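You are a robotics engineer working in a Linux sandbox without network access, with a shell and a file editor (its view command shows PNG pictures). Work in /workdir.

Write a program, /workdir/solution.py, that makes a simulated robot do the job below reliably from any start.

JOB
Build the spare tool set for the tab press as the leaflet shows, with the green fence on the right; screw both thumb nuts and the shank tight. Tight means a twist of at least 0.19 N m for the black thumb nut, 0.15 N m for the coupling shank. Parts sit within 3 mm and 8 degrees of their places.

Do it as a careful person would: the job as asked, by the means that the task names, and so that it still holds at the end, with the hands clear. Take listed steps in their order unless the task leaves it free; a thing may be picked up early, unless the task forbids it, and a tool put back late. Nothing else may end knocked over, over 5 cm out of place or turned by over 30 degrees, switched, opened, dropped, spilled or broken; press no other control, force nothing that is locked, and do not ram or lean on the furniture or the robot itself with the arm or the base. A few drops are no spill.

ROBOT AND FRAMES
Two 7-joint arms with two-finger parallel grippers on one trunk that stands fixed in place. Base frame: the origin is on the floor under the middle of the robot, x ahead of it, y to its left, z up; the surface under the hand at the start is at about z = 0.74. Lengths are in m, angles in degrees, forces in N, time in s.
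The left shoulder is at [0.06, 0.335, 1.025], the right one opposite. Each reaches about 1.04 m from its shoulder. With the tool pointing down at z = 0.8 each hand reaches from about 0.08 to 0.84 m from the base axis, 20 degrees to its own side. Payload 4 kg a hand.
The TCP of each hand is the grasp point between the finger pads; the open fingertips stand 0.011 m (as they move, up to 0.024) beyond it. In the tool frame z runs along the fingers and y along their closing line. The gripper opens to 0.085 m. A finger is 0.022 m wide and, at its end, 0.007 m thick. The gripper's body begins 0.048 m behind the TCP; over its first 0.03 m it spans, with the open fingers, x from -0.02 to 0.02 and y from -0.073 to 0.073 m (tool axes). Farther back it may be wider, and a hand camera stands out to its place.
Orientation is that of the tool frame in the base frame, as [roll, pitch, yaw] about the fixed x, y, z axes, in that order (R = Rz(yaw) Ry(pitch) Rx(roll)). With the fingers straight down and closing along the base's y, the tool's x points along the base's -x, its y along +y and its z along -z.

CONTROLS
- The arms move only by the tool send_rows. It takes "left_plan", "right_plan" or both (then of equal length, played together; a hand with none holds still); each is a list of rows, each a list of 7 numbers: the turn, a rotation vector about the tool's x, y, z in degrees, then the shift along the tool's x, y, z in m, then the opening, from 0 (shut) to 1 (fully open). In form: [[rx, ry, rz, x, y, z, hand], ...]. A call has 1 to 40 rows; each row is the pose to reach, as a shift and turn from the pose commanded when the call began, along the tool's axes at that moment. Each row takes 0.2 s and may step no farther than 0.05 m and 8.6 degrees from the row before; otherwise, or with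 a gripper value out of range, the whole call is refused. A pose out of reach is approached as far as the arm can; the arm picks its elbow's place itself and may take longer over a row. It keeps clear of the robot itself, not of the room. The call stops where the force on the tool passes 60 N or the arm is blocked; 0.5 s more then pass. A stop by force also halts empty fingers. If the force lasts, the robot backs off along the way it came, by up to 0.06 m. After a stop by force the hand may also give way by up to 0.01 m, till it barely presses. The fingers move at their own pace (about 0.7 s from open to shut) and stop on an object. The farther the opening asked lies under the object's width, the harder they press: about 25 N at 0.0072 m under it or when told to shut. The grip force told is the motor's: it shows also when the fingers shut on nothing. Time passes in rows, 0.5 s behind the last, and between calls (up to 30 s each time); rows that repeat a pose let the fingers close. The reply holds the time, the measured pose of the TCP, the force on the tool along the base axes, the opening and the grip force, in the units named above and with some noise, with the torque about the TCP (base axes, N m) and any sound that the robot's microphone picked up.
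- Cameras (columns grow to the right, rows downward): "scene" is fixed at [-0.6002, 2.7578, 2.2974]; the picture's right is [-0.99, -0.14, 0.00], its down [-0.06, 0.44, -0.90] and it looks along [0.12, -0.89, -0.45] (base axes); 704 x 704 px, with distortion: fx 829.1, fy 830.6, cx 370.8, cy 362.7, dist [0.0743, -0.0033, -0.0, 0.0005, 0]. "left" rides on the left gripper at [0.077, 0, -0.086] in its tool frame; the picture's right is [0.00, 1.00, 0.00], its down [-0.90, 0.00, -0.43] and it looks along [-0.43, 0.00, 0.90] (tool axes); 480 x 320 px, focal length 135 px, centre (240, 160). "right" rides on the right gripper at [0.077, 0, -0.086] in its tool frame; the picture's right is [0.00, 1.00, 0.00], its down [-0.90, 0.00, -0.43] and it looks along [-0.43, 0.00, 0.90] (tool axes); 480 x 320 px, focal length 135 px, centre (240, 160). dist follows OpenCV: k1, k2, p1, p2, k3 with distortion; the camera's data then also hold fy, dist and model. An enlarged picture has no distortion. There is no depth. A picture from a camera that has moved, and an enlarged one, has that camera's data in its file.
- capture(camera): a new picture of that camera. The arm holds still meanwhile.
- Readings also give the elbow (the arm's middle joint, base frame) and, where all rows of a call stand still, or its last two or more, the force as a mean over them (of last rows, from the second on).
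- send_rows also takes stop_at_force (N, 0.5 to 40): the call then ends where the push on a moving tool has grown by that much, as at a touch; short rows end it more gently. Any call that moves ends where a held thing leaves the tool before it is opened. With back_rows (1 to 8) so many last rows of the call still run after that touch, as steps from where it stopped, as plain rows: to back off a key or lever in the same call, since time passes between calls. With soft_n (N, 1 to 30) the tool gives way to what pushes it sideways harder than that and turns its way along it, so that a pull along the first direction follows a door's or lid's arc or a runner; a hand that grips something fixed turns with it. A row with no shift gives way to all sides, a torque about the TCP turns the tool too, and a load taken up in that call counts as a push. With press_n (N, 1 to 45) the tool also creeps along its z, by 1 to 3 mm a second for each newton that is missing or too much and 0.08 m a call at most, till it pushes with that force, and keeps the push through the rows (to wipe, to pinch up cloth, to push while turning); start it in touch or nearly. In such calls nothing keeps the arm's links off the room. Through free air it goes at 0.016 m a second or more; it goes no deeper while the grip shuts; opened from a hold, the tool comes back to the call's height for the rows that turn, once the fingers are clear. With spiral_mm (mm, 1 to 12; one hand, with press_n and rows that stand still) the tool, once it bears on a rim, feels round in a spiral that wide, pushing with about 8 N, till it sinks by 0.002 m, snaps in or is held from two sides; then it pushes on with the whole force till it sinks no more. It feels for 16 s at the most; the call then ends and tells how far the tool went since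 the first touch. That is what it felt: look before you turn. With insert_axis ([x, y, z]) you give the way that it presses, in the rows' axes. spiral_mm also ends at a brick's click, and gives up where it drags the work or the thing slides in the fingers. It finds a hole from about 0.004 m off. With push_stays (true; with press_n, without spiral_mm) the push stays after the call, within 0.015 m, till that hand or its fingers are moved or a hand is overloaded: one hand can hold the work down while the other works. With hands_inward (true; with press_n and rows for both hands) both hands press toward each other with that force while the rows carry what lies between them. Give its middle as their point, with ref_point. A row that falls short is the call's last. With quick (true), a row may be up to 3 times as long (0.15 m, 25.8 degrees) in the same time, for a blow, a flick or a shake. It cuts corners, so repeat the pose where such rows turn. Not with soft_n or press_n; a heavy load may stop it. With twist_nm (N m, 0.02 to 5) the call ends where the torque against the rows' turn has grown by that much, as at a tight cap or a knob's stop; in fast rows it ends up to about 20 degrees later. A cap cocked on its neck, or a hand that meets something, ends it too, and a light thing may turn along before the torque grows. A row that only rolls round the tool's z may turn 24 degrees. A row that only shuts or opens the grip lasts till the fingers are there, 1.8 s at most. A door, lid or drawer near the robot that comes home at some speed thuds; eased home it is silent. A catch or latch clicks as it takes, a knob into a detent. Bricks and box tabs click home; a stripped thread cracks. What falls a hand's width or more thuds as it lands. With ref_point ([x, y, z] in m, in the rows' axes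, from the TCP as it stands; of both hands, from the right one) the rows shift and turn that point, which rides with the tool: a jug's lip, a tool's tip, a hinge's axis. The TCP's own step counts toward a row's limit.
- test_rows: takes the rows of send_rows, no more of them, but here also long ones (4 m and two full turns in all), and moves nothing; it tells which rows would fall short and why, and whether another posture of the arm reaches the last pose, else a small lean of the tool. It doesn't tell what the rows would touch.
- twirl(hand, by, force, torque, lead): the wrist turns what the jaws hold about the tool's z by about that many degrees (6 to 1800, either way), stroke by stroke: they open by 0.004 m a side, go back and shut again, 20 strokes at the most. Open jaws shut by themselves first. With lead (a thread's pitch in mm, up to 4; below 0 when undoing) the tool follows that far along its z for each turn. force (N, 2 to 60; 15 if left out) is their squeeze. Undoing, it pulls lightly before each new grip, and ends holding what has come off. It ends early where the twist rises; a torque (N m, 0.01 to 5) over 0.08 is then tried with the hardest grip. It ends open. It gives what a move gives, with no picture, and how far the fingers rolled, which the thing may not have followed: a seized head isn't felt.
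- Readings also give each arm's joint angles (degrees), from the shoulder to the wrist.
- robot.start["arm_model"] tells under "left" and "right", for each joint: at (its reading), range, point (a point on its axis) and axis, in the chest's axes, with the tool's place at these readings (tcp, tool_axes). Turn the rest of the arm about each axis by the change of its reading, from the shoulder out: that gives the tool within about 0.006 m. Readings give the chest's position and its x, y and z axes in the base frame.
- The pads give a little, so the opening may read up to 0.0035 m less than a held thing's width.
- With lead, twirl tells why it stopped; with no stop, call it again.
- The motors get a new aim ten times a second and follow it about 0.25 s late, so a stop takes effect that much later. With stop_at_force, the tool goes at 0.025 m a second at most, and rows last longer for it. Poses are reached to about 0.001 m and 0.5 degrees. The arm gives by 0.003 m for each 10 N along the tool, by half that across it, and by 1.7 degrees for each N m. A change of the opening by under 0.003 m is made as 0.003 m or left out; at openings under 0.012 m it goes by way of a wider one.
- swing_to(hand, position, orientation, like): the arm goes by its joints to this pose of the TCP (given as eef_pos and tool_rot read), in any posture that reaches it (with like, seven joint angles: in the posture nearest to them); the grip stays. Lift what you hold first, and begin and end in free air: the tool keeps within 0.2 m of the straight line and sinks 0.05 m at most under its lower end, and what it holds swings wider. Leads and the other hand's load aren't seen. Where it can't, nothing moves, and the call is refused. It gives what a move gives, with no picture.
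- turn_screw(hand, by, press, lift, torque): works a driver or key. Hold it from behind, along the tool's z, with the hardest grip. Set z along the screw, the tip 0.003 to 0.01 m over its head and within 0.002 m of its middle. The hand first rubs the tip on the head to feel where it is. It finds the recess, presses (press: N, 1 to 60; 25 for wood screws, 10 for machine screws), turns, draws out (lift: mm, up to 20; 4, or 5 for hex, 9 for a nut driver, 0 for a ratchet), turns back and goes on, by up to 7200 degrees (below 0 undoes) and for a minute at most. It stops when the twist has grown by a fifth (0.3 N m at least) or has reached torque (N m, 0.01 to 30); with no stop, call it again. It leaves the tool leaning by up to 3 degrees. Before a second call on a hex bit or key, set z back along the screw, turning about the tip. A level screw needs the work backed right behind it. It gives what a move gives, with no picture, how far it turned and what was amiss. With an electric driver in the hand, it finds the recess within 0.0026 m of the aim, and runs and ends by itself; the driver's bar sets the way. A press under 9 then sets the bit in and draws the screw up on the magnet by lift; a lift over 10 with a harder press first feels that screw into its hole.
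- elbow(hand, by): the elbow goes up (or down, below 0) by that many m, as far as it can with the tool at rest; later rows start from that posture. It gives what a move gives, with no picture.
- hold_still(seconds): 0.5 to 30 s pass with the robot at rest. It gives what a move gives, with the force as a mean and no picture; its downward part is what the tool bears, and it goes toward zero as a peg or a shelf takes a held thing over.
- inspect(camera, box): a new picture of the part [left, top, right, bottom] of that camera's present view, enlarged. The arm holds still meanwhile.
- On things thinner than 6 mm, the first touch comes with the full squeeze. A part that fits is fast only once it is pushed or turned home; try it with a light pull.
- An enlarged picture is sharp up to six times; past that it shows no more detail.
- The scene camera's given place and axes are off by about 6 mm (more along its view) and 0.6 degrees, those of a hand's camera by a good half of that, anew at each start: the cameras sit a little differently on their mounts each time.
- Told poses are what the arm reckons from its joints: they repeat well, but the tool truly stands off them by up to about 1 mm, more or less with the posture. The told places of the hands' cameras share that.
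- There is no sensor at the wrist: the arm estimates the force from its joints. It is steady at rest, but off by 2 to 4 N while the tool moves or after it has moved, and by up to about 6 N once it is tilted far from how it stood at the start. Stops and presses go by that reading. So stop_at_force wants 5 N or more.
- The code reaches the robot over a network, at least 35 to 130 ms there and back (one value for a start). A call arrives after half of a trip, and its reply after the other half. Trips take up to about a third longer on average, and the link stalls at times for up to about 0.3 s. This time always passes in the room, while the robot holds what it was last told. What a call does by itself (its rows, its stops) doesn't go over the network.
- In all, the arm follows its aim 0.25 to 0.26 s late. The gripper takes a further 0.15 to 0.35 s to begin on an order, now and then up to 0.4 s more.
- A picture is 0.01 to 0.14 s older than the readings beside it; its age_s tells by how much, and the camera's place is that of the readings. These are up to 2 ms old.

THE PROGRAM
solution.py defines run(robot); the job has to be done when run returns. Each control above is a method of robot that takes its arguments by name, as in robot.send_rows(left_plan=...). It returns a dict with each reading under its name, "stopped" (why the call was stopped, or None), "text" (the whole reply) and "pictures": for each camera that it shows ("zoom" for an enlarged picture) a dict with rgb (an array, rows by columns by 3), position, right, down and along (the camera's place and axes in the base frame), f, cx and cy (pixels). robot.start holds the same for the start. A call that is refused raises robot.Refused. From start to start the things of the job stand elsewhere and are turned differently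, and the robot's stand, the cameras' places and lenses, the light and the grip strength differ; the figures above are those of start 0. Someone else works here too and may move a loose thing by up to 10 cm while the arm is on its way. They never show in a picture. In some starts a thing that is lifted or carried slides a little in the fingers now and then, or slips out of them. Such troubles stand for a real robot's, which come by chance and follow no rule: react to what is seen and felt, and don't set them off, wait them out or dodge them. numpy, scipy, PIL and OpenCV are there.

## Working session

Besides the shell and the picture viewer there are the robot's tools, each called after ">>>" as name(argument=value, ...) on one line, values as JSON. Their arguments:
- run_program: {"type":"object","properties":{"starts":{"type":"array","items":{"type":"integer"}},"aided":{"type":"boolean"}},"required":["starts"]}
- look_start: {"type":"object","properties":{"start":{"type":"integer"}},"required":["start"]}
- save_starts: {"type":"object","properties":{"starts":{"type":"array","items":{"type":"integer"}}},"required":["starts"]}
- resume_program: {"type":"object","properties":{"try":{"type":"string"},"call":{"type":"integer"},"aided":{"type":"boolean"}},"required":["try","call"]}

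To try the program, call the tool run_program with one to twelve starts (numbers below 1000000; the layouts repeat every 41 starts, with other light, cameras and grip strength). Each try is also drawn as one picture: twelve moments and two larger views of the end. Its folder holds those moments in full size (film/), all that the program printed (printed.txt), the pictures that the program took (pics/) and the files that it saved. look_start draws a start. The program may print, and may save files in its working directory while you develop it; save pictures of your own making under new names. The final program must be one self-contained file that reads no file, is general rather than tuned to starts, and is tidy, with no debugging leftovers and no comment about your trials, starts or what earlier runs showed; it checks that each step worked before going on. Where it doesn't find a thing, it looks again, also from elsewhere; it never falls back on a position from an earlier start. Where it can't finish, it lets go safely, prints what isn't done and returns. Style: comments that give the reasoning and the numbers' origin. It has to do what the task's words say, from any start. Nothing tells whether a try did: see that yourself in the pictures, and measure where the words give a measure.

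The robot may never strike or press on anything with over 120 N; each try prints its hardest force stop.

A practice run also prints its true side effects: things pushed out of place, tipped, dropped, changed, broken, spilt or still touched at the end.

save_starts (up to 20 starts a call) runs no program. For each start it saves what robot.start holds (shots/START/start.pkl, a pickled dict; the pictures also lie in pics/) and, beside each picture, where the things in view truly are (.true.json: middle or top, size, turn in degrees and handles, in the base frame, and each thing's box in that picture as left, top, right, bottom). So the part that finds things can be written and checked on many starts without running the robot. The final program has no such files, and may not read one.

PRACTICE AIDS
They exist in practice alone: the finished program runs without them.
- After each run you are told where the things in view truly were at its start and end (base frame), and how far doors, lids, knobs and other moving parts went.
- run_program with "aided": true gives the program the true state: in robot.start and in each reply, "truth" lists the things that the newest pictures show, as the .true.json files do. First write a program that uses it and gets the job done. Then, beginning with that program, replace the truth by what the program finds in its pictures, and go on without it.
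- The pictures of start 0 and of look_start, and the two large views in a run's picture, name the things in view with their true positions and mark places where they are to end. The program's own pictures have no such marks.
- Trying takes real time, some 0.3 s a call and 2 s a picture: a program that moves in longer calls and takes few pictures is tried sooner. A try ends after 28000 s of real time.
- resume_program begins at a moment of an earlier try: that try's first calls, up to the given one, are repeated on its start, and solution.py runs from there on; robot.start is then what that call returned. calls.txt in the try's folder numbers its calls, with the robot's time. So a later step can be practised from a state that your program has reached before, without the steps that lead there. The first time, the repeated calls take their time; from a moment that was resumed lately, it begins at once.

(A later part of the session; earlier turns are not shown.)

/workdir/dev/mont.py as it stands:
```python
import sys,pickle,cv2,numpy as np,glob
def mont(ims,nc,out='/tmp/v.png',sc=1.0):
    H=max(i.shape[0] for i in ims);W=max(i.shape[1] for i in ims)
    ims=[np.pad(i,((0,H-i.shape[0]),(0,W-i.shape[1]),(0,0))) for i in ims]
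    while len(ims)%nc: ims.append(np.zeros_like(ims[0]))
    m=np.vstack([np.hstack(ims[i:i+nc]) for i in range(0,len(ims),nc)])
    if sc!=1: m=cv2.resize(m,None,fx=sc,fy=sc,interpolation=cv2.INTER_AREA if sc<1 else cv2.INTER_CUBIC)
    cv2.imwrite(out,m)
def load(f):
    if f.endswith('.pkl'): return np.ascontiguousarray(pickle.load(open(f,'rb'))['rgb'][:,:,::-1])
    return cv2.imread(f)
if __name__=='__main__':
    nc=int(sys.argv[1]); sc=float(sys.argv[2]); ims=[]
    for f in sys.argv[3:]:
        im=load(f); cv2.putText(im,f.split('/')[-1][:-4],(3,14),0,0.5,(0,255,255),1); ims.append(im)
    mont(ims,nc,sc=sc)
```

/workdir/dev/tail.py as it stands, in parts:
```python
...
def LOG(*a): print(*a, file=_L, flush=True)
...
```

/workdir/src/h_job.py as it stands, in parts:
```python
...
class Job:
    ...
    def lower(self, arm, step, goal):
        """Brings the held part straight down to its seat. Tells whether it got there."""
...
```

```bash
cd /workdir; sed -n '/^STEP 5/,/^TROUBLE in pick/p' runs/013_start9/log.txt | cut -c1-200; sed -n '/^STEP 3/,/^END/p' runs/013_start12/log.txt | cut -c1-300; ls runs/013_start0/f4[12]* runs/013_start9/f1[6-9]*
```

```text
STEP 5 after call 160
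plan [0s] === bed [  0. -14.  32.]: from [678.  73. 745.] left att [-0. -0.  0. 82.] skew 0 open 72 to [534.  52. 790.] [-0. -0.  0. 93.] detour=False
  #161 t=281.7 (3.3s) l 15  p=[677.8  73.2 879.9] att=[-0.  0.  0. 82.] w=72.5 F=[-0.2, -1.4, 0.2] Mz=0.07 
    fit v162 0.91 moved [ 0.13 -0.29  0.    0.   -0.    0.05] spread 0.01
    merit v162 bed 0.88 at [677.8  72.3 745. ] up 0
  #163 t=282.8 (1.0s) l 2  p=[677.5  72.2 880.5] att=[ 0.  0. -0. 82.] w=72.5 F=[-0.4, -2.3, -0.8] Mz=0.13 
  #164 t=287.0 (3.5s) l 18 {'stop_at_force': 10} p=[678.1  72.6 793.7] att=[-0.  0.  0. 82.] w=72.7 F=[-0.6, -2.9, 1.1] Mz=0.03 
    merit v165 bed 0.80 at [677.7  72.5 745. ] up 0
  #166 t=288.1 (1.2s) l 2  p=[678.2  72.7 793.6] att=[-0.  0.  0. 82.] w=72.7 F=[0.3, -3.0, 1.1] Mz=0.03 
  #167 t=289.4 (1.5s) l 7 {'stop_at_force': 10} p=[678.4  72.3 788.5] att=[-0. -0.  0. 82.] w=72.7 F=[0.3, -0.4, 0.6] Mz=-0.02 STOP stopped in row
  #168 t=290.4 (1.4s) l 2  p=[677.5  72.9 808.3] att=[-0. -0.  0. 82.] w=72.5 F=[-0.8, -2.7, 0.0] Mz=-0.07 
  #169 t=291.6 (1.1s) l 3  p=[677.6  72.5 881.3] att=[ 0.  0. -0. 82.] w=72.5 F=[0.9, 0.0, -1.1] Mz=-0.02 
  #170 t=292.4 (0.7s) l swing_to  p=[677.5  72.6 880.8] att=[ 0.  0. -0. 82.] w=72.5 F=[0.9, -0.1, -1.1] Mz=-0.03 
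  #171 t=295.8 (3.2s) l 14  p=[305.5 310.5 943. ] att=[ -0.  -8.   0. 180.] w=72.5 F=[0.3, -2.5, 0.0] Mz=0.12 
  #173 t=297.5 (1.5s) l 5  p=[436.  309.9 943.5] att=[  0.  -8.   0. 180.] w=72.5 F=[-0.7, -1.0, -0.8] Mz=0.02 
  #175 t=299.1 (1.5s) l 5  p=[566.2 310.  943.1] att=[ -0.  -8.   0. 180.] w=72.5 F=[-0.4, -1.2, -0.4] Mz=0.05 
  #177 t=300.6 (1.4s) l 4  p=[666.2 310.1 943.3] att=[ -0.  -8.   0. 180.] w=72.5 F=[-0.3, -2.4, -0.4] Mz=0.05 
  #179 t=302.7 (1.9s) l 7  p=[666.   99.4 942.9] att=[ -0.  -8.   0. 180.] w=72.5 F=[0.4, -1.9, -0.7] Mz=0.17 
  #181 t=304.1 (1.3s) l 4  p=[565.3 100.4 943.9] att=[ -0.  -8.   0. 180.] w=72.5 F=[1.1, -1.3, -0.5] Mz=0.01 
  #183 t=305.8 (1.6s) l 5  p=[435.5 100.2 943. ] att=[ -0.  -8.   0. 180.] w=72.5 F=[0.3, -2.5, 0.0] Mz=0.01 
  #185 t=307.5 (1.6s) l 5  p=[305.5 100.4 943.3] att=[ -0.  -8.   0. 180.] w=72.5 F=[-0.6, -2.1, -0.5] Mz=-0.01 
  #187 t=308.5 (0.9s) l 2  p=[305.8  99.7 959.7] att=[ -0.  -8.   0. 180.] w=72.5 F=[0.9, -1.0, 0.0] Mz=-0.09 
  #188 t=312.8 (4.1s) l swing_to  p=[330.3 520.5 999.4] att=[ -0.  -0.   0. 200.] w=72.5 F=[-1.2, -2.0, -0.7] Mz=-0.03 
  #189 t=314.8 (1.9s) r 7  p=[ 306.5 -309.8  943. ] att=[ -0.  -8.   0. 180.] w=7.9 F=[-0.6, -0.3, -0.2] Mz=0.01 
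  #191 t=316.5 (1.4s) r 5  p=[ 436.7 -310.7  942.4] att=[ -0.  -8.   0. 180.] w=7.9 F=[-1.0, 0.7, 1.2] Mz=0.09 
  #193 t=318.1 (1.5s) r 5  p=[ 566.5 -311.   941.9] att=[ -0.  -8.   0. 180.] w=7.9 F=[-0.8, 0.5, 1.0] Mz=0.11 
  #195 t=319.6 (1.2s) r 4  p=[ 666.4 -310.6  942. ] att=[ -0.  -8.   0. 180.] w=7.9 F=[-0.7, -0.3, 1.1] Mz=0.06 
  #197 t=321.6 (1.7s) r 7  p=[ 667.  -100.9  941.7] att=[ -0.  -8.   0. 180.] w=7.9 F=[-1.6, 0.4, 0.7] Mz=0.13 
  #199 t=323.1 (1.2s) r 4  p=[ 566.6 -100.7  941.8] att=[ -0.  -8.   0. 180.] w=7.9 F=[-1.6, 0.8, 0.2] Mz=0.0 
  #201 t=324.7 (1.4s) r 5  p=[ 436.9 -101.1  942.4] att=[ -0.  -8.   0. 180.] w=7.9 F=[0.9, -0.2, -0.7] Mz=0.02 
  #203 t=326.4 (1.5s) r 5  p=[ 306.9 -100.6  942.1] att=[ -0.  -8.   0. 180.] w=7.9 F=[-0.5, -0.2, -0.6] Mz=0.15 
    merit v196 slotted clamp 0.17 at [ 826.6 -433.5  743.5] up 0
    merit v196 thumb nut 0.13 at [ 832.3 -462.4  747. ] up 0
    merit v172 ram plate 0.09 at [346.9 378.5 762.2] up 75
    merit v178 ram plate 0.23 at [815.4 383.2 754.9] up 25
    merit v172 ram plate 0.09 at [365.5 383.  752.8] up 20
    merit v172 shank 0.12 at [277.2 375.  752.2] up 90
    merit v178 guard 0.06 at [836.5 392.8 769. ] up 0
    merit v178 guard 0.11 at [825.4 372.1 769. ] up 0
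    merit v178 guard 0.06 at [872.4 372.2 769. ] up 0
take_stock [24s] 
   end stop [626. 327. 744.] yaw 1 up 0
   thumb nut [ 578. -178.  747.] yaw -0 up 0
   side fence [329. 125. 744.] yaw -1 up 0
   sleeve [ 455. -247.  763.] yaw 51 up 0
   bed [678.  73. 745.] yaw 82 up 0
   guard [746. 244. 769.] yaw 103 up 0
   thumb nut [574. -75. 747.] yaw 0 up 0
   shank [377. -50. 752.] yaw -134 up 90
   slotted clamp [646. 196. 744.] yaw 52 up 0
   slotted clamp [463. 300. 743.] yaw 142 up 0
   sleeve [646. -55. 763.] yaw 0 up 0
   ram plate [721.  21. 757.] yaw -91 up 60
plan [0s] === bed [  0. -14.  32.]: from [678.  73. 745.] left att [-0.  0.  0. 82.] skew 0 open 72 to [534.  52. 790.] [-0. -0.  0. 93.] detour=False
  #205 t=351.8 (16.5s) r 2  p=[ 306.5 -100.4  958.8] att=[ -0.  -8.   0. 180.] w=7.9 F=[-1.3, -1.3, -0.3] Mz=0.1 
  #206 t=356.2 (4.9s) r swing_to  p=[ 329.8 -520.2  999.6] att=[ -0.  -0.   0. 160.] w=7.9 F=[-1.5, 0.4, -0.5] Mz=-0.03 
  #207 t=360.0 (3.1s) l 16  p=[677.5  72.3 880.3] att=[ 0. -0.  0. 82.] w=72.5 F=[0.3, -2.1, -0.1] Mz=0.04 
    fit v208 0.91 moved [-0.38 -0.33  0.    0.   -0.    0.09] spread 0.01
    merit v208 bed 0.87 at [677.5  72.3 745. ] up 0
  #209 t=361.1 (0.9s) l 2  p=[677.6  72.4 880.6] att=[ 0. -0.  0. 82.] w=72.5 F=[0.5, -2.0, 0.6] Mz=0.03 
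  #210 t=365.2 (3.3s) l 18 {'stop_at_force': 10} p=[677.7  72.1 793.1] att=[ 0. -0.  0. 82.] w=72.5 F=[-0.9, -1.6, 1.6] Mz=0.22 
    merit v211 bed 0.82 at [677.5  72.4 745. ] up 0
  #212 t=366.4 (1.1s) l 2  p=[677.7  72.2 793.2] att=[ 0. -0.  0. 82.] w=72.5 F=[-0.8, -1.4, 1.1] Mz=0.21 
  #213 t=368.0 (1.7s) l 6 {'stop_at_force': 10} p=[681.7  72.  786.8] att=[-0. -1.  0. 82.] w=72.7 F=[1.3, -3.6, 1.4] Mz=0.09 STOP stopped in row
  #214 t=369.0 (0.9s) l 2  p=[681.5  72.3 805.8] att=[-0. -1.  0. 82.] w=72.5 F=[-0.3, -2.4, 0.5] Mz=0.09 
  #215 t=370.1 (1.0s) l 3  p=[679.5  72.3 880.5] att=[-0. -1.  0. 82.] w=72.5 F=[1.3, -1.4, -0.5] Mz=0.11 
  #216 t=371.0 (0.7s) l swing_to  p=[679.5  72.6 879.8] att=[-0. -1.  0. 82.] w=72.5 F=[1.3, -1.4, -0.6] Mz=0.08 
  #217 t=374.4 (3.5s) l 14  p=[306.  310.2 943.6] att=[ -0.  -8.   0. 180.] w=72.5 F=[-0.2, -1.5, -0.7] Mz=0.15 
  #219 t=376.1 (1.6s) l 5  p=[436.7 310.2 942.9] att=[ -0.  -8.   0. 180.] w=72.5 F=[-0.6, -2.0, -0.6] Mz=0.1 
  #221 t=377.7 (1.3s) l 5  p=[566.3 310.  943.2] att=[ -0.  -8.   0. 180.] w=72.5 F=[0.0, -0.5, -0.5] Mz=0.11 
  #223 t=379.3 (1.1s) l 4  p=[666.6 309.8 942.9] att=[ -0.  -8.   0. 180.] w=72.5 F=[0.0, -1.3, 1.0] Mz=0.02 
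  #225 t=381.6 (1.8s) l 7  p=[666.2  99.7 943.2] att=[ -0.  -8.   0. 180.] w=72.5 F=[-0.3, -1.3, 0.4] Mz=0.13 
  #227 t=383.0 (1.3s) l 4  p=[565.3 100.5 942.9] att=[ -0.  -8.   0. 180.] w=72.5 F=[-0.1, -1.9, 0.0] Mz=0.03 
  #229 t=384.7 (1.4s) l 5  p=[435.7  99.8 943.9] att=[ -0.  -8.   0. 180.] w=72.5 F=[0.0, -1.9, -0.7] Mz=0.06 
  #231 t=386.5 (1.5s) l 5  p=[305.9 100.1 943. ] att=[ -0.  -8.   0. 180.] w=72.5 F=[0.4, -0.8, 0.4] Mz=0.05 
  #233 t=387.7 (0.8s) l 2  p=[305.9 100.4 959.8] att=[ -0.  -8.   0. 180.] w=72.5 F=[-0.9, -0.8, 0.1] Mz=-0.07 
  #234 t=392.0 (3.3s) l swing_to  p=[ 330.   520.2 1000.3] att=[  0.   0.  -0. 200.] w=72.5 F=[-1.1, -1.7, -1.3] Mz=-0.03 
  #235 t=393.9 (2.4s) r 7  p=[ 305.6 -309.3  942.3] att=[ -0.  -8.   0. 180.] w=7.9 F=[-0.7, 0.7, 0.9] Mz=0.1 
  #237 t=395.6 (1.2s) r 5  p=[ 436.6 -310.   942.8] att=[ -0.  -8.   0. 180.] w=7.9 F=[-0.5, -0.9, 1.5] Mz=-0.04 
  #239 t=397.2 (1.3s) r 5  p=[ 566.6 -310.3  943.1] att=[ -0.  -8.   0. 180.] w=7.9 F=[-0.9, 0.8, -0.2] Mz=0.11 
  #241 t=398.9 (1.4s) r 4  p=[ 666.4 -310.7  943.5] att=[ -0.  -8.   0. 180.] w=7.9 F=[-1.3, -0.3, 1.4] Mz=0.07 
  #243 t=401.1 (1.7s) r 7  p=[ 666.9 -100.4  943.1] att=[ -0.  -8.   0. 180.] w=7.9 F=[-1.2, 0.6, -0.1] Mz=0.08 
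  #245 t=402.6 (1.0s) r 4  p=[ 566.5 -101.2  943.2] att=[ -0.  -8.   0. 180.] w=7.9 F=[-0.3, 0.9, 2.1] Mz=0.03 
  #247 t=404.2 (1.3s) r 5  p=[ 436.8 -100.8  942.6] att=[ -0.  -8.   0. 180.] w=7.9 F=[0.1, 1.3, 1.8] Mz=-0.04 
  #249 t=405.8 (1.5s) r 5  p=[307.  -99.3 942.3] att=[ -0.  -8.   0. 180.] w=7.9 F=[-0.2, 1.0, 1.0] Mz=0.01 
    merit v242 slotted clamp 0.16 at [ 826.9 -433.9  743.5] up 0
    merit v242 thumb nut 0.14 at [ 832.6 -462.7  747. ] up 0
    merit v242 thumb nut 0.09 at [ 823.6 -462.3  747. ] up 0
    merit v218 ram plate 0.10 at [349.1 378.8 761. ] up 76
    merit v224 ram plate 0.15 at [813.3 379.7 768.9] up 21
    merit v218 ram plate 0.08 at [281.2 448.1 749.2] up 16
    merit v218 ram plate 0.10 at [372.5 380.2 759.7] up 45
    merit v218 ram plate 0.06 at [271.2 448.6 746.9] up 155
    merit v218 ram plate 0.07 at [271.9 463.3 752.1] up 67
    merit v218 ram plate 0.07 at [273.3 415.  752.4] up 87
    merit v218 ram plate 0.06 at [274.1 477.  757.5] up 154
    merit v218 ram plate 0.09 at [312.1 374.4 751.6] up 160
    merit v218 ram plate 0.07 at [279.8 448.8 747.5] up 169
    merit v218 ram plate 0.12 at [343.1 379.9 756.6] up 75
    merit v218 ram plate 0.07 at [279.7 460.3 750.2] up 105
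    merit v224 ram plate 0.22 at [889.4 378.6 777.1] up 167
    merit v218 shank 0.10 at [274.7 380.6 752.2] up 90
    merit v224 guard 0.04 at [837.6 394.7 769. ] up 0
    merit v224 guard 0.12 at [818.7 372.  769. ] up 0
    merit v224 guard 0.12 at [859.2 372.  769. ] up 0
take_stock [38s] 
   end stop [626. 327. 744.] yaw 1 up 0
   thumb nut [ 578. -178.  747.] yaw -0 up 0
   side fence [328. 125. 744.] yaw -1 up 0
   sleeve [ 455. -247.  763.] yaw 51 up 0
   guard [746. 244. 769.] yaw 103 up 0
   bed [678.  73. 745.] yaw 82 up 0
   thumb nut [574. -75. 747.] yaw 0 up 0
   shank [377. -50. 752.] yaw -135 up 90
   sleeve [646. -55. 763.] yaw 0 up 0
   slotted clamp [646. 196. 743.] yaw 52 up 0
   slotted clamp [463. 301. 743.] yaw 142 up 0
   ram plate [725.  21. 757.] yaw -91 up 134
plan [0s] === bed [  0. -14.  32.]: from [678.  73. 745.] left att [-0. -0.  0. 82.] skew 0 open 72 to [534.  52. 790.] [-0. -0.  0. 93.] detour=False
  #251 t=437.0 (22.0s) r 2  p=[307.4 -99.9 958.8] att=[ -0.  -8.   0. 180.] w=7.9 F=[-1.6, 1.3, -0.2] Mz=0.1 
  #252 t=441.4 (4.5s) r swing_to  p=[ 329.9 -520.7 1000. ] att=[  0.  -0.   0. 160.] w=7.9 F=[0.4, 1.0, -0.1] Mz=0.0 
  #253 t=445.4 (3.6s) l 16  p=[677.9  72.1 880.9] att=[ 0.  0. -0. 82.] w=72.5 F=[-0.3, -2.8, -0.5] Mz=0.02 
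    fit v254 0.91 moved [-0.14 -0.08  0.    0.   -0.    0.03] spread 0.01
    merit v254 bed 0.87 at [677.6  72.5 745. ] up 0
  #255 t=446.5 (1.0s) l 2  p=[677.9  72.4 880.9] att=[ 0.  0. -0. 82.] w=72.5 F=[-0.3, -2.7, -0.4] Mz=0.03 
  #256 t=450.6 (3.2s) l 18 {'stop_at_force': 10} p=[677.5  72.5 793.5] att=[ 0.  0. -0. 82.] w=72.7 F=[0.7, -1.8, 0.9] Mz=0.05 
    merit v257 bed 0.82 at [677.5  72.5 745. ] up 0
  #258 t=451.8 (1.2s) l 2  p=[677.3  72.5 793.6] att=[ 0.  0. -0. 82.] w=72.5 F=[0.3, -1.5, 1.2] Mz=0.07 
  #259 t=453.4 (2.0s) l 7 {'stop_at_force': 10} p=[682.7  72.2 785.8] att=[-0. -1.  0. 82.] w=72.7 F=[1.5, -2.2, 0.6] Mz=0.1 STOP stopped in row
  #260 t=454.3 (1.1s) l 2  p=[682.1  72.7 805.2] att=[-0. -1.  0. 82.] w=72.5 F=[-0.8, -1.7, 1.0] Mz=0.1 
  #261 t=455.5 (1.1s) l 3  p=[681.   72.5 880.6] att=[-0. -1.  0. 82.] w=72.5 F=[0.0, -1.4, 0.8] Mz=-0.03 
  #262 t=456.4 (0.7s) l swing_to  p=[680.9  72.6 880.4] att=[-0. -1.  0. 82.] w=72.5 F=[-0.1, -1.4, 0.7] Mz=-0.01 
  #263 t=459.8 (3.0s) l 14  p=[306.1 310.4 943.7] att=[ -0.  -8.   0. 180.] w=72.5 F=[0.4, -1.5, 1.1] Mz=0.08 
  #265 t=461.4 (1.3s) l 5  p=[436.3 310.3 943.5] att=[ -0.  -8.   0. 180.] w=72.5 F=[-0.1, -1.7, 0.5] Mz=-0.04 
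  #267 t=463.1 (1.4s) l 5  p=[566.6 310.4 943.4] att=[ -0.  -8.   0. 180.] w=72.5 F=[-1.0, -2.0, -0.5] Mz=0.1 
  #269 t=464.5 (0.9s) l 4  p=[665.8 310.2 942.8] att=[ -0.  -8.   0. 180.] w=72.5 F=[0.7, -1.1, 0.5] Mz=0.09 
  #271 t=466.7 (1.7s) l 7  p=[666.3 100.  943.2] att=[  0.  -8.   0. 180.] w=72.5 F=[0.5, -1.1, 0.3] Mz=-0.01 
  #273 t=468.2 (1.2s) l 4  p=[565.8 100.1 942.9] att=[  0.  -8.   0. 180.] w=72.5 F=[-0.3, -1.6, 0.9] Mz=0.07 
  #275 t=469.9 (1.3s) l 5  p=[435.6  99.9 943.7] att=[  0.  -8.   0. 180.] w=72.5 F=[0.2, -2.1, 0.0] Mz=0.04 
  #277 t=471.5 (1.2s) l 5  p=[306.  100.6 943. ] att=[  0.  -8.   0. 180.] w=72.5 F=[0.9, -1.5, -0.5] Mz=0.03 
  #279 t=472.5 (0.8s) l 2  p=[306.   99.9 959.9] att=[  0.  -8.   0. 180.] w=72.5 F=[-0.3, -1.2, 0.1] Mz=0.07 
  #280 t=476.8 (3.6s) l swing_to  p=[329.7 520.3 999.7] att=[  0.  -0.   0. 200.] w=72.5 F=[0.1, -2.7, -0.4] Mz=0.05 
  #281 t=478.8 (1.5s) r 7  p=[ 305.2 -310.4  943.4] att=[ -0.  -8.   0. 180.] w=7.9 F=[-0.2, 0.7, 1.8] Mz=0.0 
  #283 t=480.4 (1.5s) r 5  p=[ 435.4 -309.6  943.8] att=[ -0.  -8.   0. 180.] w=7.9 F=[0.3, 1.1, 1.0] Mz=-0.02 
  #285 t=482.1 (1.4s) r 5  p=[ 565.2 -308.8  943.7] att=[ -0.  -8.   0. 180.] w=7.9 F=[-0.4, 1.9, 0.7] Mz=-0.02 
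  #287 t=483.5 (1.2s) r 4  p=[ 665.5 -308.3  944.1] att=[ -0.  -8.   0. 180.] w=7.9 F=[-0.5, 0.7, 2.1] Mz=0.02 
  #289 t=485.6 (1.5s) r 7  p=[664.4 -98.5 944.6] att=[ -0.  -8.   0. 180.] w=7.9 F=[-0.2, 0.2, 0.2] Mz=0.01 
  #291 t=487.0 (1.2s) r 4  p=[564.3 -98.9 944.2] att=[ -0.  -8.   0. 180.] w=7.9 F=[-0.2, 0.6, 1.5] Mz=-0.01 
  #293 t=488.7 (1.0s) r 5  p=[434.4 -99.7 944.7] att=[ -0.  -8.   0. 180.] w=7.9 F=[0.8, 1.7, 0.5] Mz=0.01 
  #295 t=490.4 (1.3s) r 5  p=[304.2 -99.9 944.3] att=[ -0.  -8.   0. 180.] w=7.9 F=[-0.3, 0.0, 0.9] Mz=-0.01 
    merit v288 slotted clamp 0.15 at [ 826.7 -433.9  743.5] up 0
    merit v288 thumb nut 0.14 at [ 832.4 -462.8  747. ] up 0
    merit v264 ram plate 0.10 at [348.3 380.  758.9] up 46
    merit v270 ram plate 0.19 at [818.8 384.3 751.3] up 6
    merit v264 ram plate 0.09 at [282.  447.1 751.7] up 19
    merit v264 ram plate 0.10 at [363.5 378.1 764. ] up 75
    merit v264 ram plate 0.08 at [373.5 378.5 762. ] up 75
    merit v264 ram plate 0.08 at [385.1 380.3 759. ] up 9
    merit v270 ram plate 0.15 at [884.1 436.7 770.6] up 62
    merit v264 ram plate 0.06 at [272.4 447.2 752.3] up 139
    merit v264 ram plate 0.06 at [272.1 418.3 743.7] up 146
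    merit v264 ram plate 0.06 at [273.8 472.2 755.5] up 88
    merit v264 ram plate 0.07 at [271.  466.4 751.7] up 65
    merit v264 ram plate 0.07 at [280.4 448.4 746.8] up 148
    merit v264 shank 0.09 at [279.6 380.3 752.2] up 90
    merit v270 guard 0.14 at [840.2 396.4 769. ] up 0
    merit v270 guard 0.13 at [823.6 372.1 769. ] up 0
    merit v270 guard 0.16 at [857.6 372.1 769. ] up 0
    merit v270 guard 0.08 at [869.  372.1 769. ] up 0
    merit v270 guard 0.08 at [877.7 372.1 769. ] up 0
    merit v270 guard 0.11 at [861.1 412.4 769. ] up 0
take_stock [39s] 
   thumb nut [ 578. -178.  747.] yaw -0 up 0
   end stop [626. 327. 744.] yaw 1 up 0
   side fence [328. 125. 744.] yaw -1 up 0
   sleeve [ 455. -247.  763.] yaw 51 up 0
   guard [746. 244. 769.] yaw 103 up 0
   shank [377. -50. 752.] yaw -134 up 90
   bed [678.  72. 745.] yaw 82 up 0
   thumb nut [574. -74. 747.] yaw 0 up 0
   slotted clamp [463. 301. 743.] yaw 142 up 0
   slotted clamp [646. 196. 743.] yaw 52 up 0
   sleeve [646. -55. 763.] yaw 0 up 0
   ram plate [ 539. -460.  755.] yaw 179 up 104
plan [0s] === bed [  0. -14.  32.]: from [678.  72. 745.] left att [-0. -0.  0. 82.] skew 0 open 65 to [534.  52. 790.] [-0. -0.  0. 93.] detour=False
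  #297 t=521.4 (18.1s) r 2  p=[ 304.2 -100.   961. ] att=[ -0.  -8.   0. 180.] w=7.9 F=[-1.6, 0.6, 0.7] Mz=0.04 
< truncated lines 187-201 >
...-1.7, 1.0] Mz=0.07 
  #315 t=549.0 (0.8s) l 4  p=[666.  309.7 942.8] att=[ -0.  -8.   0. 180.] w=65.5 F=[-1.4, -1.9, -0.4] Mz=0.11 
  #317 t=551.0 (1.5s) l 7  p=[665.9  99.8 943.4] att=[ -0.  -8.   0. 180.] w=65.5 F=[0.1, -0.3, 0.0] Mz=0.08 
  #319 t=552.4 (1.1s) l 4  p=[565.4 100.  943.2] att=[ -0.  -8.   0. 180.] w=65.5 F=[-0.1, -2.0, 0.0] Mz=0.0 
  #321 t=554.1 (1.0s) l 5  p=[435.5  99.6 943.4] att=[ -0.  -8.   0. 180.] w=65.5 F=[0.8, -1.9, -0.1] Mz=0.05 
  #323 t=555.8 (1.1s) l 5  p=[305.8 100.1 943.6] att=[ -0.  -8.   0. 180.] w=65.5 F=[1.1, -1.7, 0.0] Mz=0.16 
  #325 t=556.8 (0.8s) l 2  p=[305.4 100.1 960.4] att=[ -0.  -8.   0. 180.] w=65.5 F=[0.2, -0.8, 0.4] Mz=0.02 
  #326 t=561.1 (3.6s) l swing_to  p=[329.9 520.3 999.9] att=[ -0.   0.   0. 200.] w=65.5 F=[0.4, -1.1, -0.2] Mz=0.03 
  #327 t=563.1 (1.8s) r 7  p=[ 305.1 -310.4  943.8] att=[  0.  -8.   0. 180.] w=7.9 F=[-0.6, -0.4, 2.2] Mz=0.15 
  #329 t=564.7 (1.2s) r 5  p=[ 435.4 -309.8  943.4] att=[  0.  -8.   0. 180.] w=7.9 F=[-1.2, 1.0, 1.5] Mz=-0.06 
  #331 t=566.3 (1.2s) r 5  p=[ 565.2 -309.4  943.9] att=[  0.  -8.   0. 180.] w=7.9 F=[-2.1, 0.1, 0.4] Mz=0.04 
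  #333 t=567.8 (1.0s) r 4  p=[ 665.6 -309.8  943.3] att=[  0.  -8.   0. 180.] w=7.9 F=[0.4, -1.1, 1.0] Mz=0.14 
  #335 t=570.0 (1.7s) r 7  p=[665.1 -99.3 943.6] att=[  0.  -8.   0. 180.] w=7.9 F=[-1.5, 1.7, 0.9] Mz=-0.08 
  #337 t=571.4 (1.3s) r 4  p=[564.6 -99.6 943.9] att=[  0.  -8.   0. 180.] w=7.9 F=[-1.1, 0.4, 0.3] Mz=0.1 
  #339 t=573.1 (1.3s) r 5  p=[ 435.5 -100.   943.8] att=[  0.  -8.   0. 180.] w=7.9 F=[-0.4, 1.4, -1.7] Mz=-0.03 
  #341 t=574.7 (1.1s) r 5  p=[305.  -99.8 944.4] att=[  0.  -8.   0. 180.] w=7.9 F=[-1.0, 0.0, 1.6] Mz=0.09 
    merit v334 slotted clamp 0.17 at [ 826.8 -433.3  743.5] up 0
    merit v334 thumb nut 0.12 at [ 824.7 -463.3  747. ] up 0
    merit v310 ram plate 0.10 at [348.4 378.  764.8] up 75
    merit v316 ram plate 0.21 at [817.2 383.7 753.3] up 7
    merit v310 ram plate 0.09 at [374.5 377.8 765.7] up 75
    merit v310 ram plate 0.09 at [387.9 381.3 756.3] up 40
    merit v310 ram plate 0.09 at [400.7 382.8 756.2] up 31
    merit v310 ram plate 0.07 at [279.4 449.1 743.5] up 19
    merit v310 shank 0.11 at [274.6 380.2 752.2] up 90
    merit v316 guard 0.10 at [839.3 395.4 769. ] up 0
    merit v316 guard 0.11 at [828.4 371.9 769. ] up 0
    merit v316 guard 0.10 at [867.1 372.  769. ] up 0
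    merit v316 guard 0.18 at [857.5 411.3 769. ] up 0
take_stock [23s] 
   thumb nut [ 578. -178.  747.] yaw -0 up 0
   end stop [626. 327. 744.] yaw 1 up 0
   side fence [328. 125. 744.] yaw -1 up 0
   sleeve [ 455. -247.  763.] yaw 51 up 0
   guard [746. 244. 769.] yaw 103 up 0
   shank [377. -50. 752.] yaw -134 up 90
   bed [677.  73. 745.] yaw 82 up 0
   thumb nut [574. -75. 747.] yaw 0 up 0
   slotted clamp [646. 196. 744.] yaw 52 up 0
   slotted clamp [463. 301. 743.] yaw 142 up 0
   sleeve [646. -55. 763.] yaw 0 up 0
   ram plate [723.  22. 760.] yaw -88 up 45
plan [0s] === bed [  0. -14.  32.]: from [677.  73. 745.] left att [-0. -0.  0. 82.] skew 0 open 72 to [534.  52. 790.] [-0. -0.  0. 93.] detour=False
  #343 t=598.6 (15.6s) r 2  p=[ 304.7 -100.1  961.2] att=[  0.  -8.   0. 180.] w=7.9 F=[0.3, -1.2, 1.1] Mz=0.07 
  #344 t=603.1 (4.7s) r swing_to  p=[ 329.9 -520.2  999.5] att=[  0.  -0.   0. 160.] w=7.9 F=[0.3, 1.0, 0.3] Mz=-0.02 
  #345 t=607.0 (2.9s) l 16  p=[677.3  72.6 880.5] att=[ 0. -0.  0. 82.] w=72.5 F=[0.1, -0.7, 0.9] Mz=0.06 
    fit v346 0.91 moved [-0.38 -0.02  0.    0.   -0.    0.03] spread 0.01
    merit v346 bed 0.87 at [676.8  72.9 745. ] up 0
  #347 t=608.1 (0.8s) l 2  p=[677.4  72.9 880.7] att=[ 0. -0.  0. 82.] w=72.5 F=[0.1, -0.6, 0.8] Mz=0.05 
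  #348 t=612.3 (3.1s) l 18 {'stop_at_force': 10} p=[676.7  72.8 793. ] att=[ 0. -0.  0. 82.] w=72.5 F=[-0.1, -1.5, 0.1] Mz=0.15 
    merit v349 bed 0.78 at [676.8  72.7 745. ] up 0
  #350 t=613.5 (0.9s) l 2  p=[676.7  72.8 793.3] att=[ 0. -0.  0. 82.] w=72.5 F=[-0.3, -1.4, -0.1] Mz=0.13 
  #351 t=615.0 (1.3s) l 6 {'stop_at_force': 10} p=[680.8  71.8 786.2] att=[-0. -1.  0. 82.] w=72.7 F=[0.9, -1.0, 1.9] Mz=-0.01 STOP stopped in row
  #352 t=616.0 (1.5s) l 2  p=[680.   72.3 806.4] att=[-0. -1.  0. 82.] w=72.5 F=[-0.1, -1.6, 0.5] Mz=0.06 
  #353 t=617.1 (1.3s) l 3  p=[679.   72.2 880.6] att=[-0. -1.  0. 82.] w=72.5 F=[-0.7, -1.4, 0.9] Mz=0.12 
  #354 t=618.0 (0.8s) l swing_to  p=[679.   72.2 880.5] att=[-0. -1.  0. 82.] w=72.5 F=[-0.7, -1.4, 0.7] Mz=0.13 
  #355 t=621.4 (2.8s) l 14  p=[306.3 310.1 943.1] att=[  0.  -8.   0. 180.] w=72.5 F=[-0.3, -1.3, -0.3] Mz=0.09 
  #357 t=623.0 (1.5s) l 5  p=[436.5 310.2 943.7] att=[  0.  -8.   0. 180.] w=72.5 F=[-0.3, -1.1, -0.1] Mz=0.14 
  #359 t=624.7 (2.0s) l 5  p=[566.1 309.7 943.4] att=[  0.  -8.   0. 180.] w=72.5 F=[0.4, -1.4, -0.4] Mz=0.05 
  #361 t=626.1 (1.1s) l 4  p=[665.9 310.3 943.5] att=[  0.  -8.   0. 180.] w=72.5 F=[-0.2, -0.3, 0.6] Mz=-0.06 
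  #363 t=628.4 (2.2s) l 7  p=[666.   99.8 943.3] att=[ -0.  -8.   0. 180.] w=72.5 F=[-0.1, -1.4, 1.3] Mz=0.04 
  #365 t=629.8 (1.5s) l 4  p=[565.3  99.8 943.3] att=[ -0.  -8.   0. 180.] w=72.5 F=[-0.6, -1.2, -0.6] Mz=0.1 
  #367 t=631.5 (1.2s) l 5  p=[435.8 100.3 943.7] att=[ -0.  -8.   0. 180.] w=72.5 F=[0.3, -0.6, -0.2] Mz=0.11 
  #369 t=633.1 (2.0s) l 5  p=[305.5 100.2 943.4] att=[ -0.  -8.   0. 180.] w=72.5 F=[-0.1, -2.5, 0.4] Mz=0.09 
  #371 t=634.2 (1.1s) l 2  p=[306.2 100.6 960.3] att=[  0.  -8.   0. 180.] w=72.5 F=[0.1, -0.9, -0.1] Mz=0.1 
  #372 t=638.5 (5.4s) l swing_to  p=[329.9 520.5 999.6] att=[  0.  -0.   0. 200.] w=72.5 F=[0.4, -1.7, -0.5] Mz=0.09 
  #373 t=640.5 (2.4s) r 7  p=[ 306.7 -309.4  943.5] att=[ -0.  -8.   0. 180.] w=7.9 F=[0.5, 1.1, 0.3] Mz=-0.11 
  #375 t=642.1 (1.2s) r 5  p=[ 437.2 -310.1  943. ] att=[ -0.  -8.   0. 180.] w=7.9 F=[-0.2, -0.7, 0.5] Mz=0.01 
  #377 t=643.8 (1.3s) r 5  p=[ 566.9 -310.6  943.7] att=[  0.  -8.   0. 180.] w=7.9 F=[-2.0, 0.5, -1.2] Mz=0.02 
  #379 t=645.2 (1.3s) r 4  p=[ 666.8 -310.6  943. ] att=[  0.  -8.   0. 180.] w=7.9 F=[-0.6, -0.1, 0.6] Mz=0.17 
  #381 t=647.3 (1.8s) r 7  p=[ 666.7 -100.8  943.6] att=[  0.  -8.   0. 180.] w=7.9 F=[-0.4, -0.5, 0.9] Mz=0.07 
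  #383 t=648.7 (1.1s) r 4  p=[ 566.6 -100.6  943.8] att=[  0.  -8.   0. 180.] w=7.9 F=[-0.1, 0.1, -0.1] Mz=0.0 
  #385 t=650.4 (2.0s) r 5  p=[ 436.9 -100.3  943.8] att=[  0.  -8.   0. 180.] w=7.9 F=[0.0, 0.5, -0.2] Mz=0.11 
  #387 t=652.0 (2.0s) r 5  p=[307.4 -99.6 943.7] att=[ -0.  -8.   0. 180.] w=7.9 F=[0.6, 0.3, 0.2] Mz=0.01 
    merit v380 slotted clamp 0.17 at [ 827.  -433.9  743.5] up 0
    merit v380 thumb nut 0.12 at [ 832.9 -463.   747. ] up 0
    merit v356 ram plate 0.09 at [348.6 377.9 764.7] up 75
    merit v362 ram plate 0.15 at [814.6 382.6 757.5] up 23
    merit v356 shank 0.09 at [279.6 380.4 752.2] up 90
    merit v362 guard 0.05 at [839.1 395.3 769. ] up 0
    merit v362 guard 0.09 at [829.  372.1 769. ] up 0
    merit v362 guard 0.10 at [870.5 372.1 769. ] up 0
    merit v362 guard 0.15 at [858.6 410.9 769. ] up 0
take_stock [23s] 
   thumb nut [ 578. -178.  747.] yaw -0 up 0
   end stop [626. 327. 744.] yaw 1 up 0
   side fence [329. 125. 744.] yaw -1 up 0
   sleeve [ 455. -247.  763.] yaw 51 up 0
   guard [746. 244. 769.] yaw 103 up 0
   bed [677.  73. 745.] yaw 82 up 0
   thumb nut [574. -75. 747.] yaw 0 up 0
   shank [377. -50. 752.] yaw -134 up 90
   slotted clamp [646. 196. 743.] yaw 52 up 0
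   sleeve [646. -55. 763.] yaw 0 up 0
   ram plate [723.  22. 759.] yaw -88 up 45
   slotted clamp [463. 301. 743.] yaw 142 up 0
plan [0s] === bed [  0. -14.  32.]: from [677.  73. 745.] left att [-0.  0.  0. 82.] skew 0 open 72 to [534.  52. 790.] [-0. -0.  0. 93.] detour=False
  #389 t=676.3 (17.5s) r 2  p=[307.  -99.9 960.3] att=[  0.  -8.   0. 180.] w=7.9 F=[-2.7, 0.7, -0.4] Mz=-0.06 
  #390 t=680.7 (4.9s) r swing_to  p=[ 329.7 -519.7 1000.7] att=[ -0.  -0.   0. 160.] w=7.9 F=[-1.1, 2.2, 0.2] Mz=-0.02 
  #391 t=684.5 (3.4s) l 16  p=[676.6  72.3 879.9] att=[ 0. -0.  0. 82.] w=72.5 F=[-0.1, -2.0, -1.2] Mz=0.05 
    fit v392 0.92 moved [ 0.09 -0.12  0.   -0.   -0.    0.05] spread 0.01
    merit v392 bed 0.88 at [676.9  72.6 745. ] up 0
  #393 t=685.6 (0.9s) l 2  p=[676.8  72.7 880.4] att=[ 0. -0.  0. 82.] w=72.5 F=[0.7, -2.3, -1.0] Mz=0.06 
  #394 t=689.8 (3.7s) l 18 {'stop_at_force': 10} p=[676.6  72.4 793.1] att=[ 0. -0.  0. 82.] w=72.5 F=[-1.0, -1.9, -0.6] Mz=0.12 
    merit v395 bed 0.80 at [676.7  72.6 745. ] up 0
  #396 t=691.0 (1.3s) l 2  p=[676.6  72.3 793.3] att=[ 0. -0.  0. 82.] w=72.5 F=[-1.0, -1.9, -0.6] Mz=0.12 
  #397 t=692.4 (1.3s) l 7 {'stop_at_force': 10} p=[680.4  72.1 786.3] att=[-0. -1.  0. 82.] w=72.7 F=[0.8, -1.9, 2.1] Mz=0.12 STOP stopped in row
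  #398 t=693.4 (1.2s) l 2  p=[679.4  71.8 806.2] att=[-0. -1.  0. 82.] w=72.5 F=[0.6, -2.3, -0.7] Mz=0.08 
  #399 t=694.5 (1.1s) l 3  p=[678.   72.  881.4] att=[-0. -1.  0. 82.] w=72.5 F=[0.4, -1.5, 0.0] Mz=0.08 
  #400 t=695.4 (0.7s) l swing_to  p=[678.1  72.2 881.2] att=[-0. -1.  0. 82.] w=72.5 F=[0.5, -1.6, -0.1] Mz=0.09 
  #401 t=698.8 (2.6s) l 14  p=[305.6 310.  943.6] att=[ -0.  -8.   0. 180.] w=72.5 F=[0.0, -2.1, -0.6] Mz=0.15 
  #403 t=700.5 (1.4s) l 5  p=[436.3 310.  943.5] att=[ -0.  -8.   0. 180.] w=72.5 F=[-0.6, -1.4, -0.7] Mz=0.08 
  #405 t=702.2 (1.2s) l 5  p=[566.3 310.3 943.1] att=[ -0.  -8.   0. 180.] w=72.5 F=[-1.0, -1.2, -0.1] Mz=0.09 
  #407 t=703.6 (1.2s) l 4  p=[665.6 310.3 942.8] att=[ -0.  -8.   0. 180.] w=72.5 F=[0.8, -1.2, -1.1] Mz=0.11 
  #409 t=705.6 (1.7s) l 7  p=[665.9 100.1 943.3] att=[  0.  -8.   0. 180.] w=72.5 F=[-0.4, -2.3, -0.6] Mz=0.21 
  #411 t=707.1 (1.2s) l 4  p=[565.3  99.9 943. ] att=[ -0.  -8.   0. 180.] w=72.5 F=[0.7, -1.5, -1.0] Mz=0.07 
  #413 t=708.8 (1.3s) l 5  p=[436.1  99.6 943.6] att=[  0.  -8.   0. 180.] w=72.5 F=[-0.1, 0.0, 0.1] Mz=0.18 
  #415 t=710.4 (1.5s) l 5  p=[305.9  99.7 943.8] att=[  0.  -8.   0. 180.] w=72.5 F=[0.8, -1.0, 0.7] Mz=0.16 
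  #417 t=711.5 (0.9s) l 2  p=[305.8 100.2 960. ] att=[  0.  -8.   0. 180.] w=72.5 F=[-0.2, -0.5, -0.6] Mz=0.05 
  #418 t=715.8 (5.0s) l swing_to  p=[329.8 520.6 999.6] att=[  0.  -0.   0. 200.] w=72.5 F=[0.7, -1.9, -0.1] Mz=0.13 
  #419 t=717.8 (2.3s) r 7  p=[ 304.4 -309.4  943.3] att=[ -0.  -8.   0. 180.] w=7.9 F=[-0.6, -1.5, -0.8] Mz=0.05 
  #421 t=719.5 (1.5s) r 5  p=[ 435.2 -309.3  943. ] att=[ -0.  -8.   0. 180.] w=7.9 F=[-2.2, -0.8, 0.2] Mz=0.0 
  #423 t=721.1 (1.4s) r 5  p=[ 565.2 -308.8  943. ] att=[ -0.  -8.   0. 180.] w=7.9 F=[-0.2, 0.6, 0.8] Mz=-0.02 
  #425 t=722.5 (1.0s) r 4  p=[ 665.5 -308.   943.7] att=[  0.  -8.   0. 180.] w=7.9 F=[-2.1, 0.2, 0.2] Mz=0.06 
  #427 t=724.6 (2.3s) r 7  p=[664.4 -98.3 943.1] att=[ -0.  -8.   0. 180.] w=7.9 F=[-0.3, 0.2, 0.4] Mz=0.03 
  #429 t=726.1 (1.3s) r 4  p=[563.9 -98.4 943.2] att=[ -0.  -8.   0. 180.] w=7.9 F=[-0.6, 0.4, 0.7] Mz=0.05 
  #431 t=727.7 (1.8s) r 5  p=[434.7 -99.5 943.1] att=[ -0.  -8.   0. 180.] w=7.9 F=[0.0, -0.5, 0.8] Mz=0.11 
  #433 t=729.4 (1.9s) r 5  p=[ 304.4 -100.1  942.7] att=[ -0.  -8.   0. 180.] w=7.9 F=[-0.3, -0.9, -0.6] Mz=0.12 
    merit v426 slotted clamp 0.16 at [ 826.8 -433.8  743.5] up 0
    merit v426 thumb nut 0.13 at [ 832.9 -463.5  747. ] up 0
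    merit v402 ram plate 0.11 at [348.6 378.  764.9] up 76
    merit v408 ram plate 0.20 at [816.3 383.1 755.2] up 23
    merit v402 ram plate 0.07 at [279.  450.1 741.6] up 20
    merit v402 ram plate 0.09 at [370.8 381.1 758.3] up 12
    merit v402 ram plate 0.10 at [386.6 379.3 759.7] up 75
    merit v402 shank 0.11 at [276.4 375.1 752.2] up 90
    merit v408 guard 0.11 at [840.  396.6 769. ] up 0
    merit v408 guard 0.11 at [825.3 372.2 769. ] up 0
    merit v408 guard 0.12 at [818.3 372.2 769. ] up 0
    merit v408 guard 0.08 at [874.7 372.2 769. ] up 0
    merit v408 guard 0.14 at [859.6 411.7 769. ] up 0
    merit v402 guard 0.16 at [361.7 371.9 769. ] up 0
take_stock [24s] 
   thumb nut [ 578. -178.  747.] yaw -0 up 0
   end stop [626. 327. 744.] yaw 2 up 0
   bed [677.  73. 745.] yaw 82 up 0
   side fence [328. 125. 744.] yaw -1 up 0
   sleeve [ 455. -247.  763.] yaw 51 up 0
   guard [746. 244. 769.] yaw 103 up 0
   shank [377. -50. 752.] yaw -134 up 90
   thumb nut [575. -75. 747.] yaw 0 up 0
   ram plate [723.  22. 758.] yaw -88 up 45
   slotted clamp [646. 196. 743.] yaw 52 up 0
   sleeve [646. -54. 763.] yaw 0 up 0
   slotted clamp [463. 301. 743.] yaw 142 up 0
  #435 t=754.3 (19.4s) r 2  p=[304.9 -99.7 959.3] att=[ -0.  -8.   0. 180.] w=7.9 F=[-0.7, 0.1, -1.2] Mz=0.09 
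  #436 t=758.7 (5.0s) r swing_to  p=[ 330.1 -520.3  999.8] att=[  0.  -0.   0. 160.] w=7.9 F=[-0.4, 0.2, -0.3] Mz=0.02 
END real 1146s built 5
STEP 3 after call 120
plan [0s] === riser bar [-58.  -14.   21.5]: from [722. 224. 746.] left att [ -0.  -0.   0. 101.] skew 0 open 34 to [520.  13. 783.] [ -0.   0.   0. 180.] detour=False
  #121 t=213.6 (1.9s) r 4  p=[570.4 -66.3 960.6] att=[  0.   0.  -0. 270.] w=26.0 F=[-1.1, -0.3, -0.7] Mz=-0.39 
  #122 t=216.8 (2.8s) r swing_to  p=[ 329.6 -520.1 1000.1] att=[  0.  -0.   0. 160.] w=26.0 F=[0.3, 0.4, 0.8] Mz=-0.05 
  #123 t=220.2 (3.1s) l 14  p=[721.7 223.9 888. ] att=[ -0.   0.   0. 101.] w=34.0 F=[-0.2, 1.9, 1.8] Mz=0.04 
    fit v124 0.88 moved [-0.29 -0.78 -0.   -0.   -0.    0.25] spread 0.01
    merit v124 riser bar 0.81 at [721.8 222.9 745.5] up 0
  #125 t=221.4 (1.1s) l 2  p=[722.1 223.4 888.8] att=[ -0.   0.   0. 101.] w=34.0 F=[0.9, 1.9, 2.2] Mz=-0.03 
  #126 t=225.9 (5.8s) l 19 {'stop_at_force': 10} p=[722.3 223.3 796.1] att=[ -0.   0.   0. 101.] w=34.0 F=[-1.2, 0.9, 1.1] Mz=-0.11 
    merit v127 riser bar 0.61 at [721.8 223.2 745.5] up 0
  #128 t=227.2 (1.0s) l 2  p=[722.1 223.8 796.2] att=[ -0.   0.   0. 101.] w=34.0 F=[-1.0, 0.6, 1.4] Mz=-0.07 
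  #129 t=229.0 (1.8s) l 6 {'stop_at_force': 10} p=[722.6 223.7 766.1] att=[ -0.   0.   0. 101.] w=34.0 F=[-0.1, 2.2, 1.4] Mz=-0.07 
  #130 t=230.8 (2.2s) l 3  p=[722.7 223.6 766.3] att=[ -0.   0.   0. 101.] w=20.0 F=[-0.3, 2.1, 1.5] Mz=-0.07 
  #131 t=232.3 (2.4s) l 5 {'stop_at_force': 25} p=[722.3 222.9 791.6] att=[ -0.   0.   0. 101.] w=20.0 F=[0.4, 1.6, -1.4] Mz=-0.15 
  #132 t=234.0 (2.7s) l 14  p=[665.8 164.8 891.7] att=[  0.  -0.   0. 123.] w=0.0 F=[-0.9, 0.7, 2.3] Mz=-0.08 q=[5, 54, -27, 55, 22, 76, 30] STOP stopped in row 5 (left hand): the held thing left the tool; the commanded pose is now the measured one
     | heard: thud
TROUBLE in build_in: Trouble the left arm was stopped in row 5 (left hand): the held thing left the tool; the commanded pose is now the measured one
  #133 t=235.2 (2.2s) l 3  p=[665.4 164.8 960.2] att=[  0.  -0.   0. 123.] w=0.0 F=[0.4, 2.4, 1.8] Mz=-0.1 
  #134 t=238.7 (3.9s) l swing_to  p=[ 330.1  519.7 1000.2] att=[  0.  -0.   0. 200.] w=0.0 F=[2.0, 1.6, -0.6] Mz=0.01 
END real 435s built 3
runs/013_start0/f413.jpg
runs/013_start0/f417.jpg
runs/013_start0/f420.jpg
runs/013_start0/f426.jpg
runs/013_start0/f427.jpg
runs/013_start9/f160.jpg
runs/013_start9/f162.jpg
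runs/013_start9/f165.jpg
runs/013_start9/f172.jpg
runs/013_start9/f178.jpg
runs/013_start9/f196.jpg
```

```bash
cd /workdir
cat > dev/lg.sh <<'E'
#!/bin/bash
# lg.sh RUN START [from-regex to-regex [maxlines]] ; without range: summary
f=/workdir/runs/$1_start$2/log.txt
if [ -z "$3" ]; then grep -h "^plan\|^lower.*False\|RESULT\|TROUBLE\|END\|Trace\|Error\|heard" $f | cut -c1-150 | sed 's/  */ /g' | head -${N:-70}
else sed -n "/$3/,/$4/p" $f | grep -v "att=\[ *-\?0\. *-8\. *0\. 180" | cut -c1-${W:-190} | sed 's/  */ /g' | head -${5:-45}; fi
E
chmod +x dev/lg.sh; python3 dev/mont.py 3 1 runs/013_start0/f417.jpg runs/013_start0/f420.jpg runs/013_start0/f426.jpg runs/013_start0/f427.jpg runs/013_start9/f162.jpg runs/013_start9/f165.jpg
```

```text
(no output)
```

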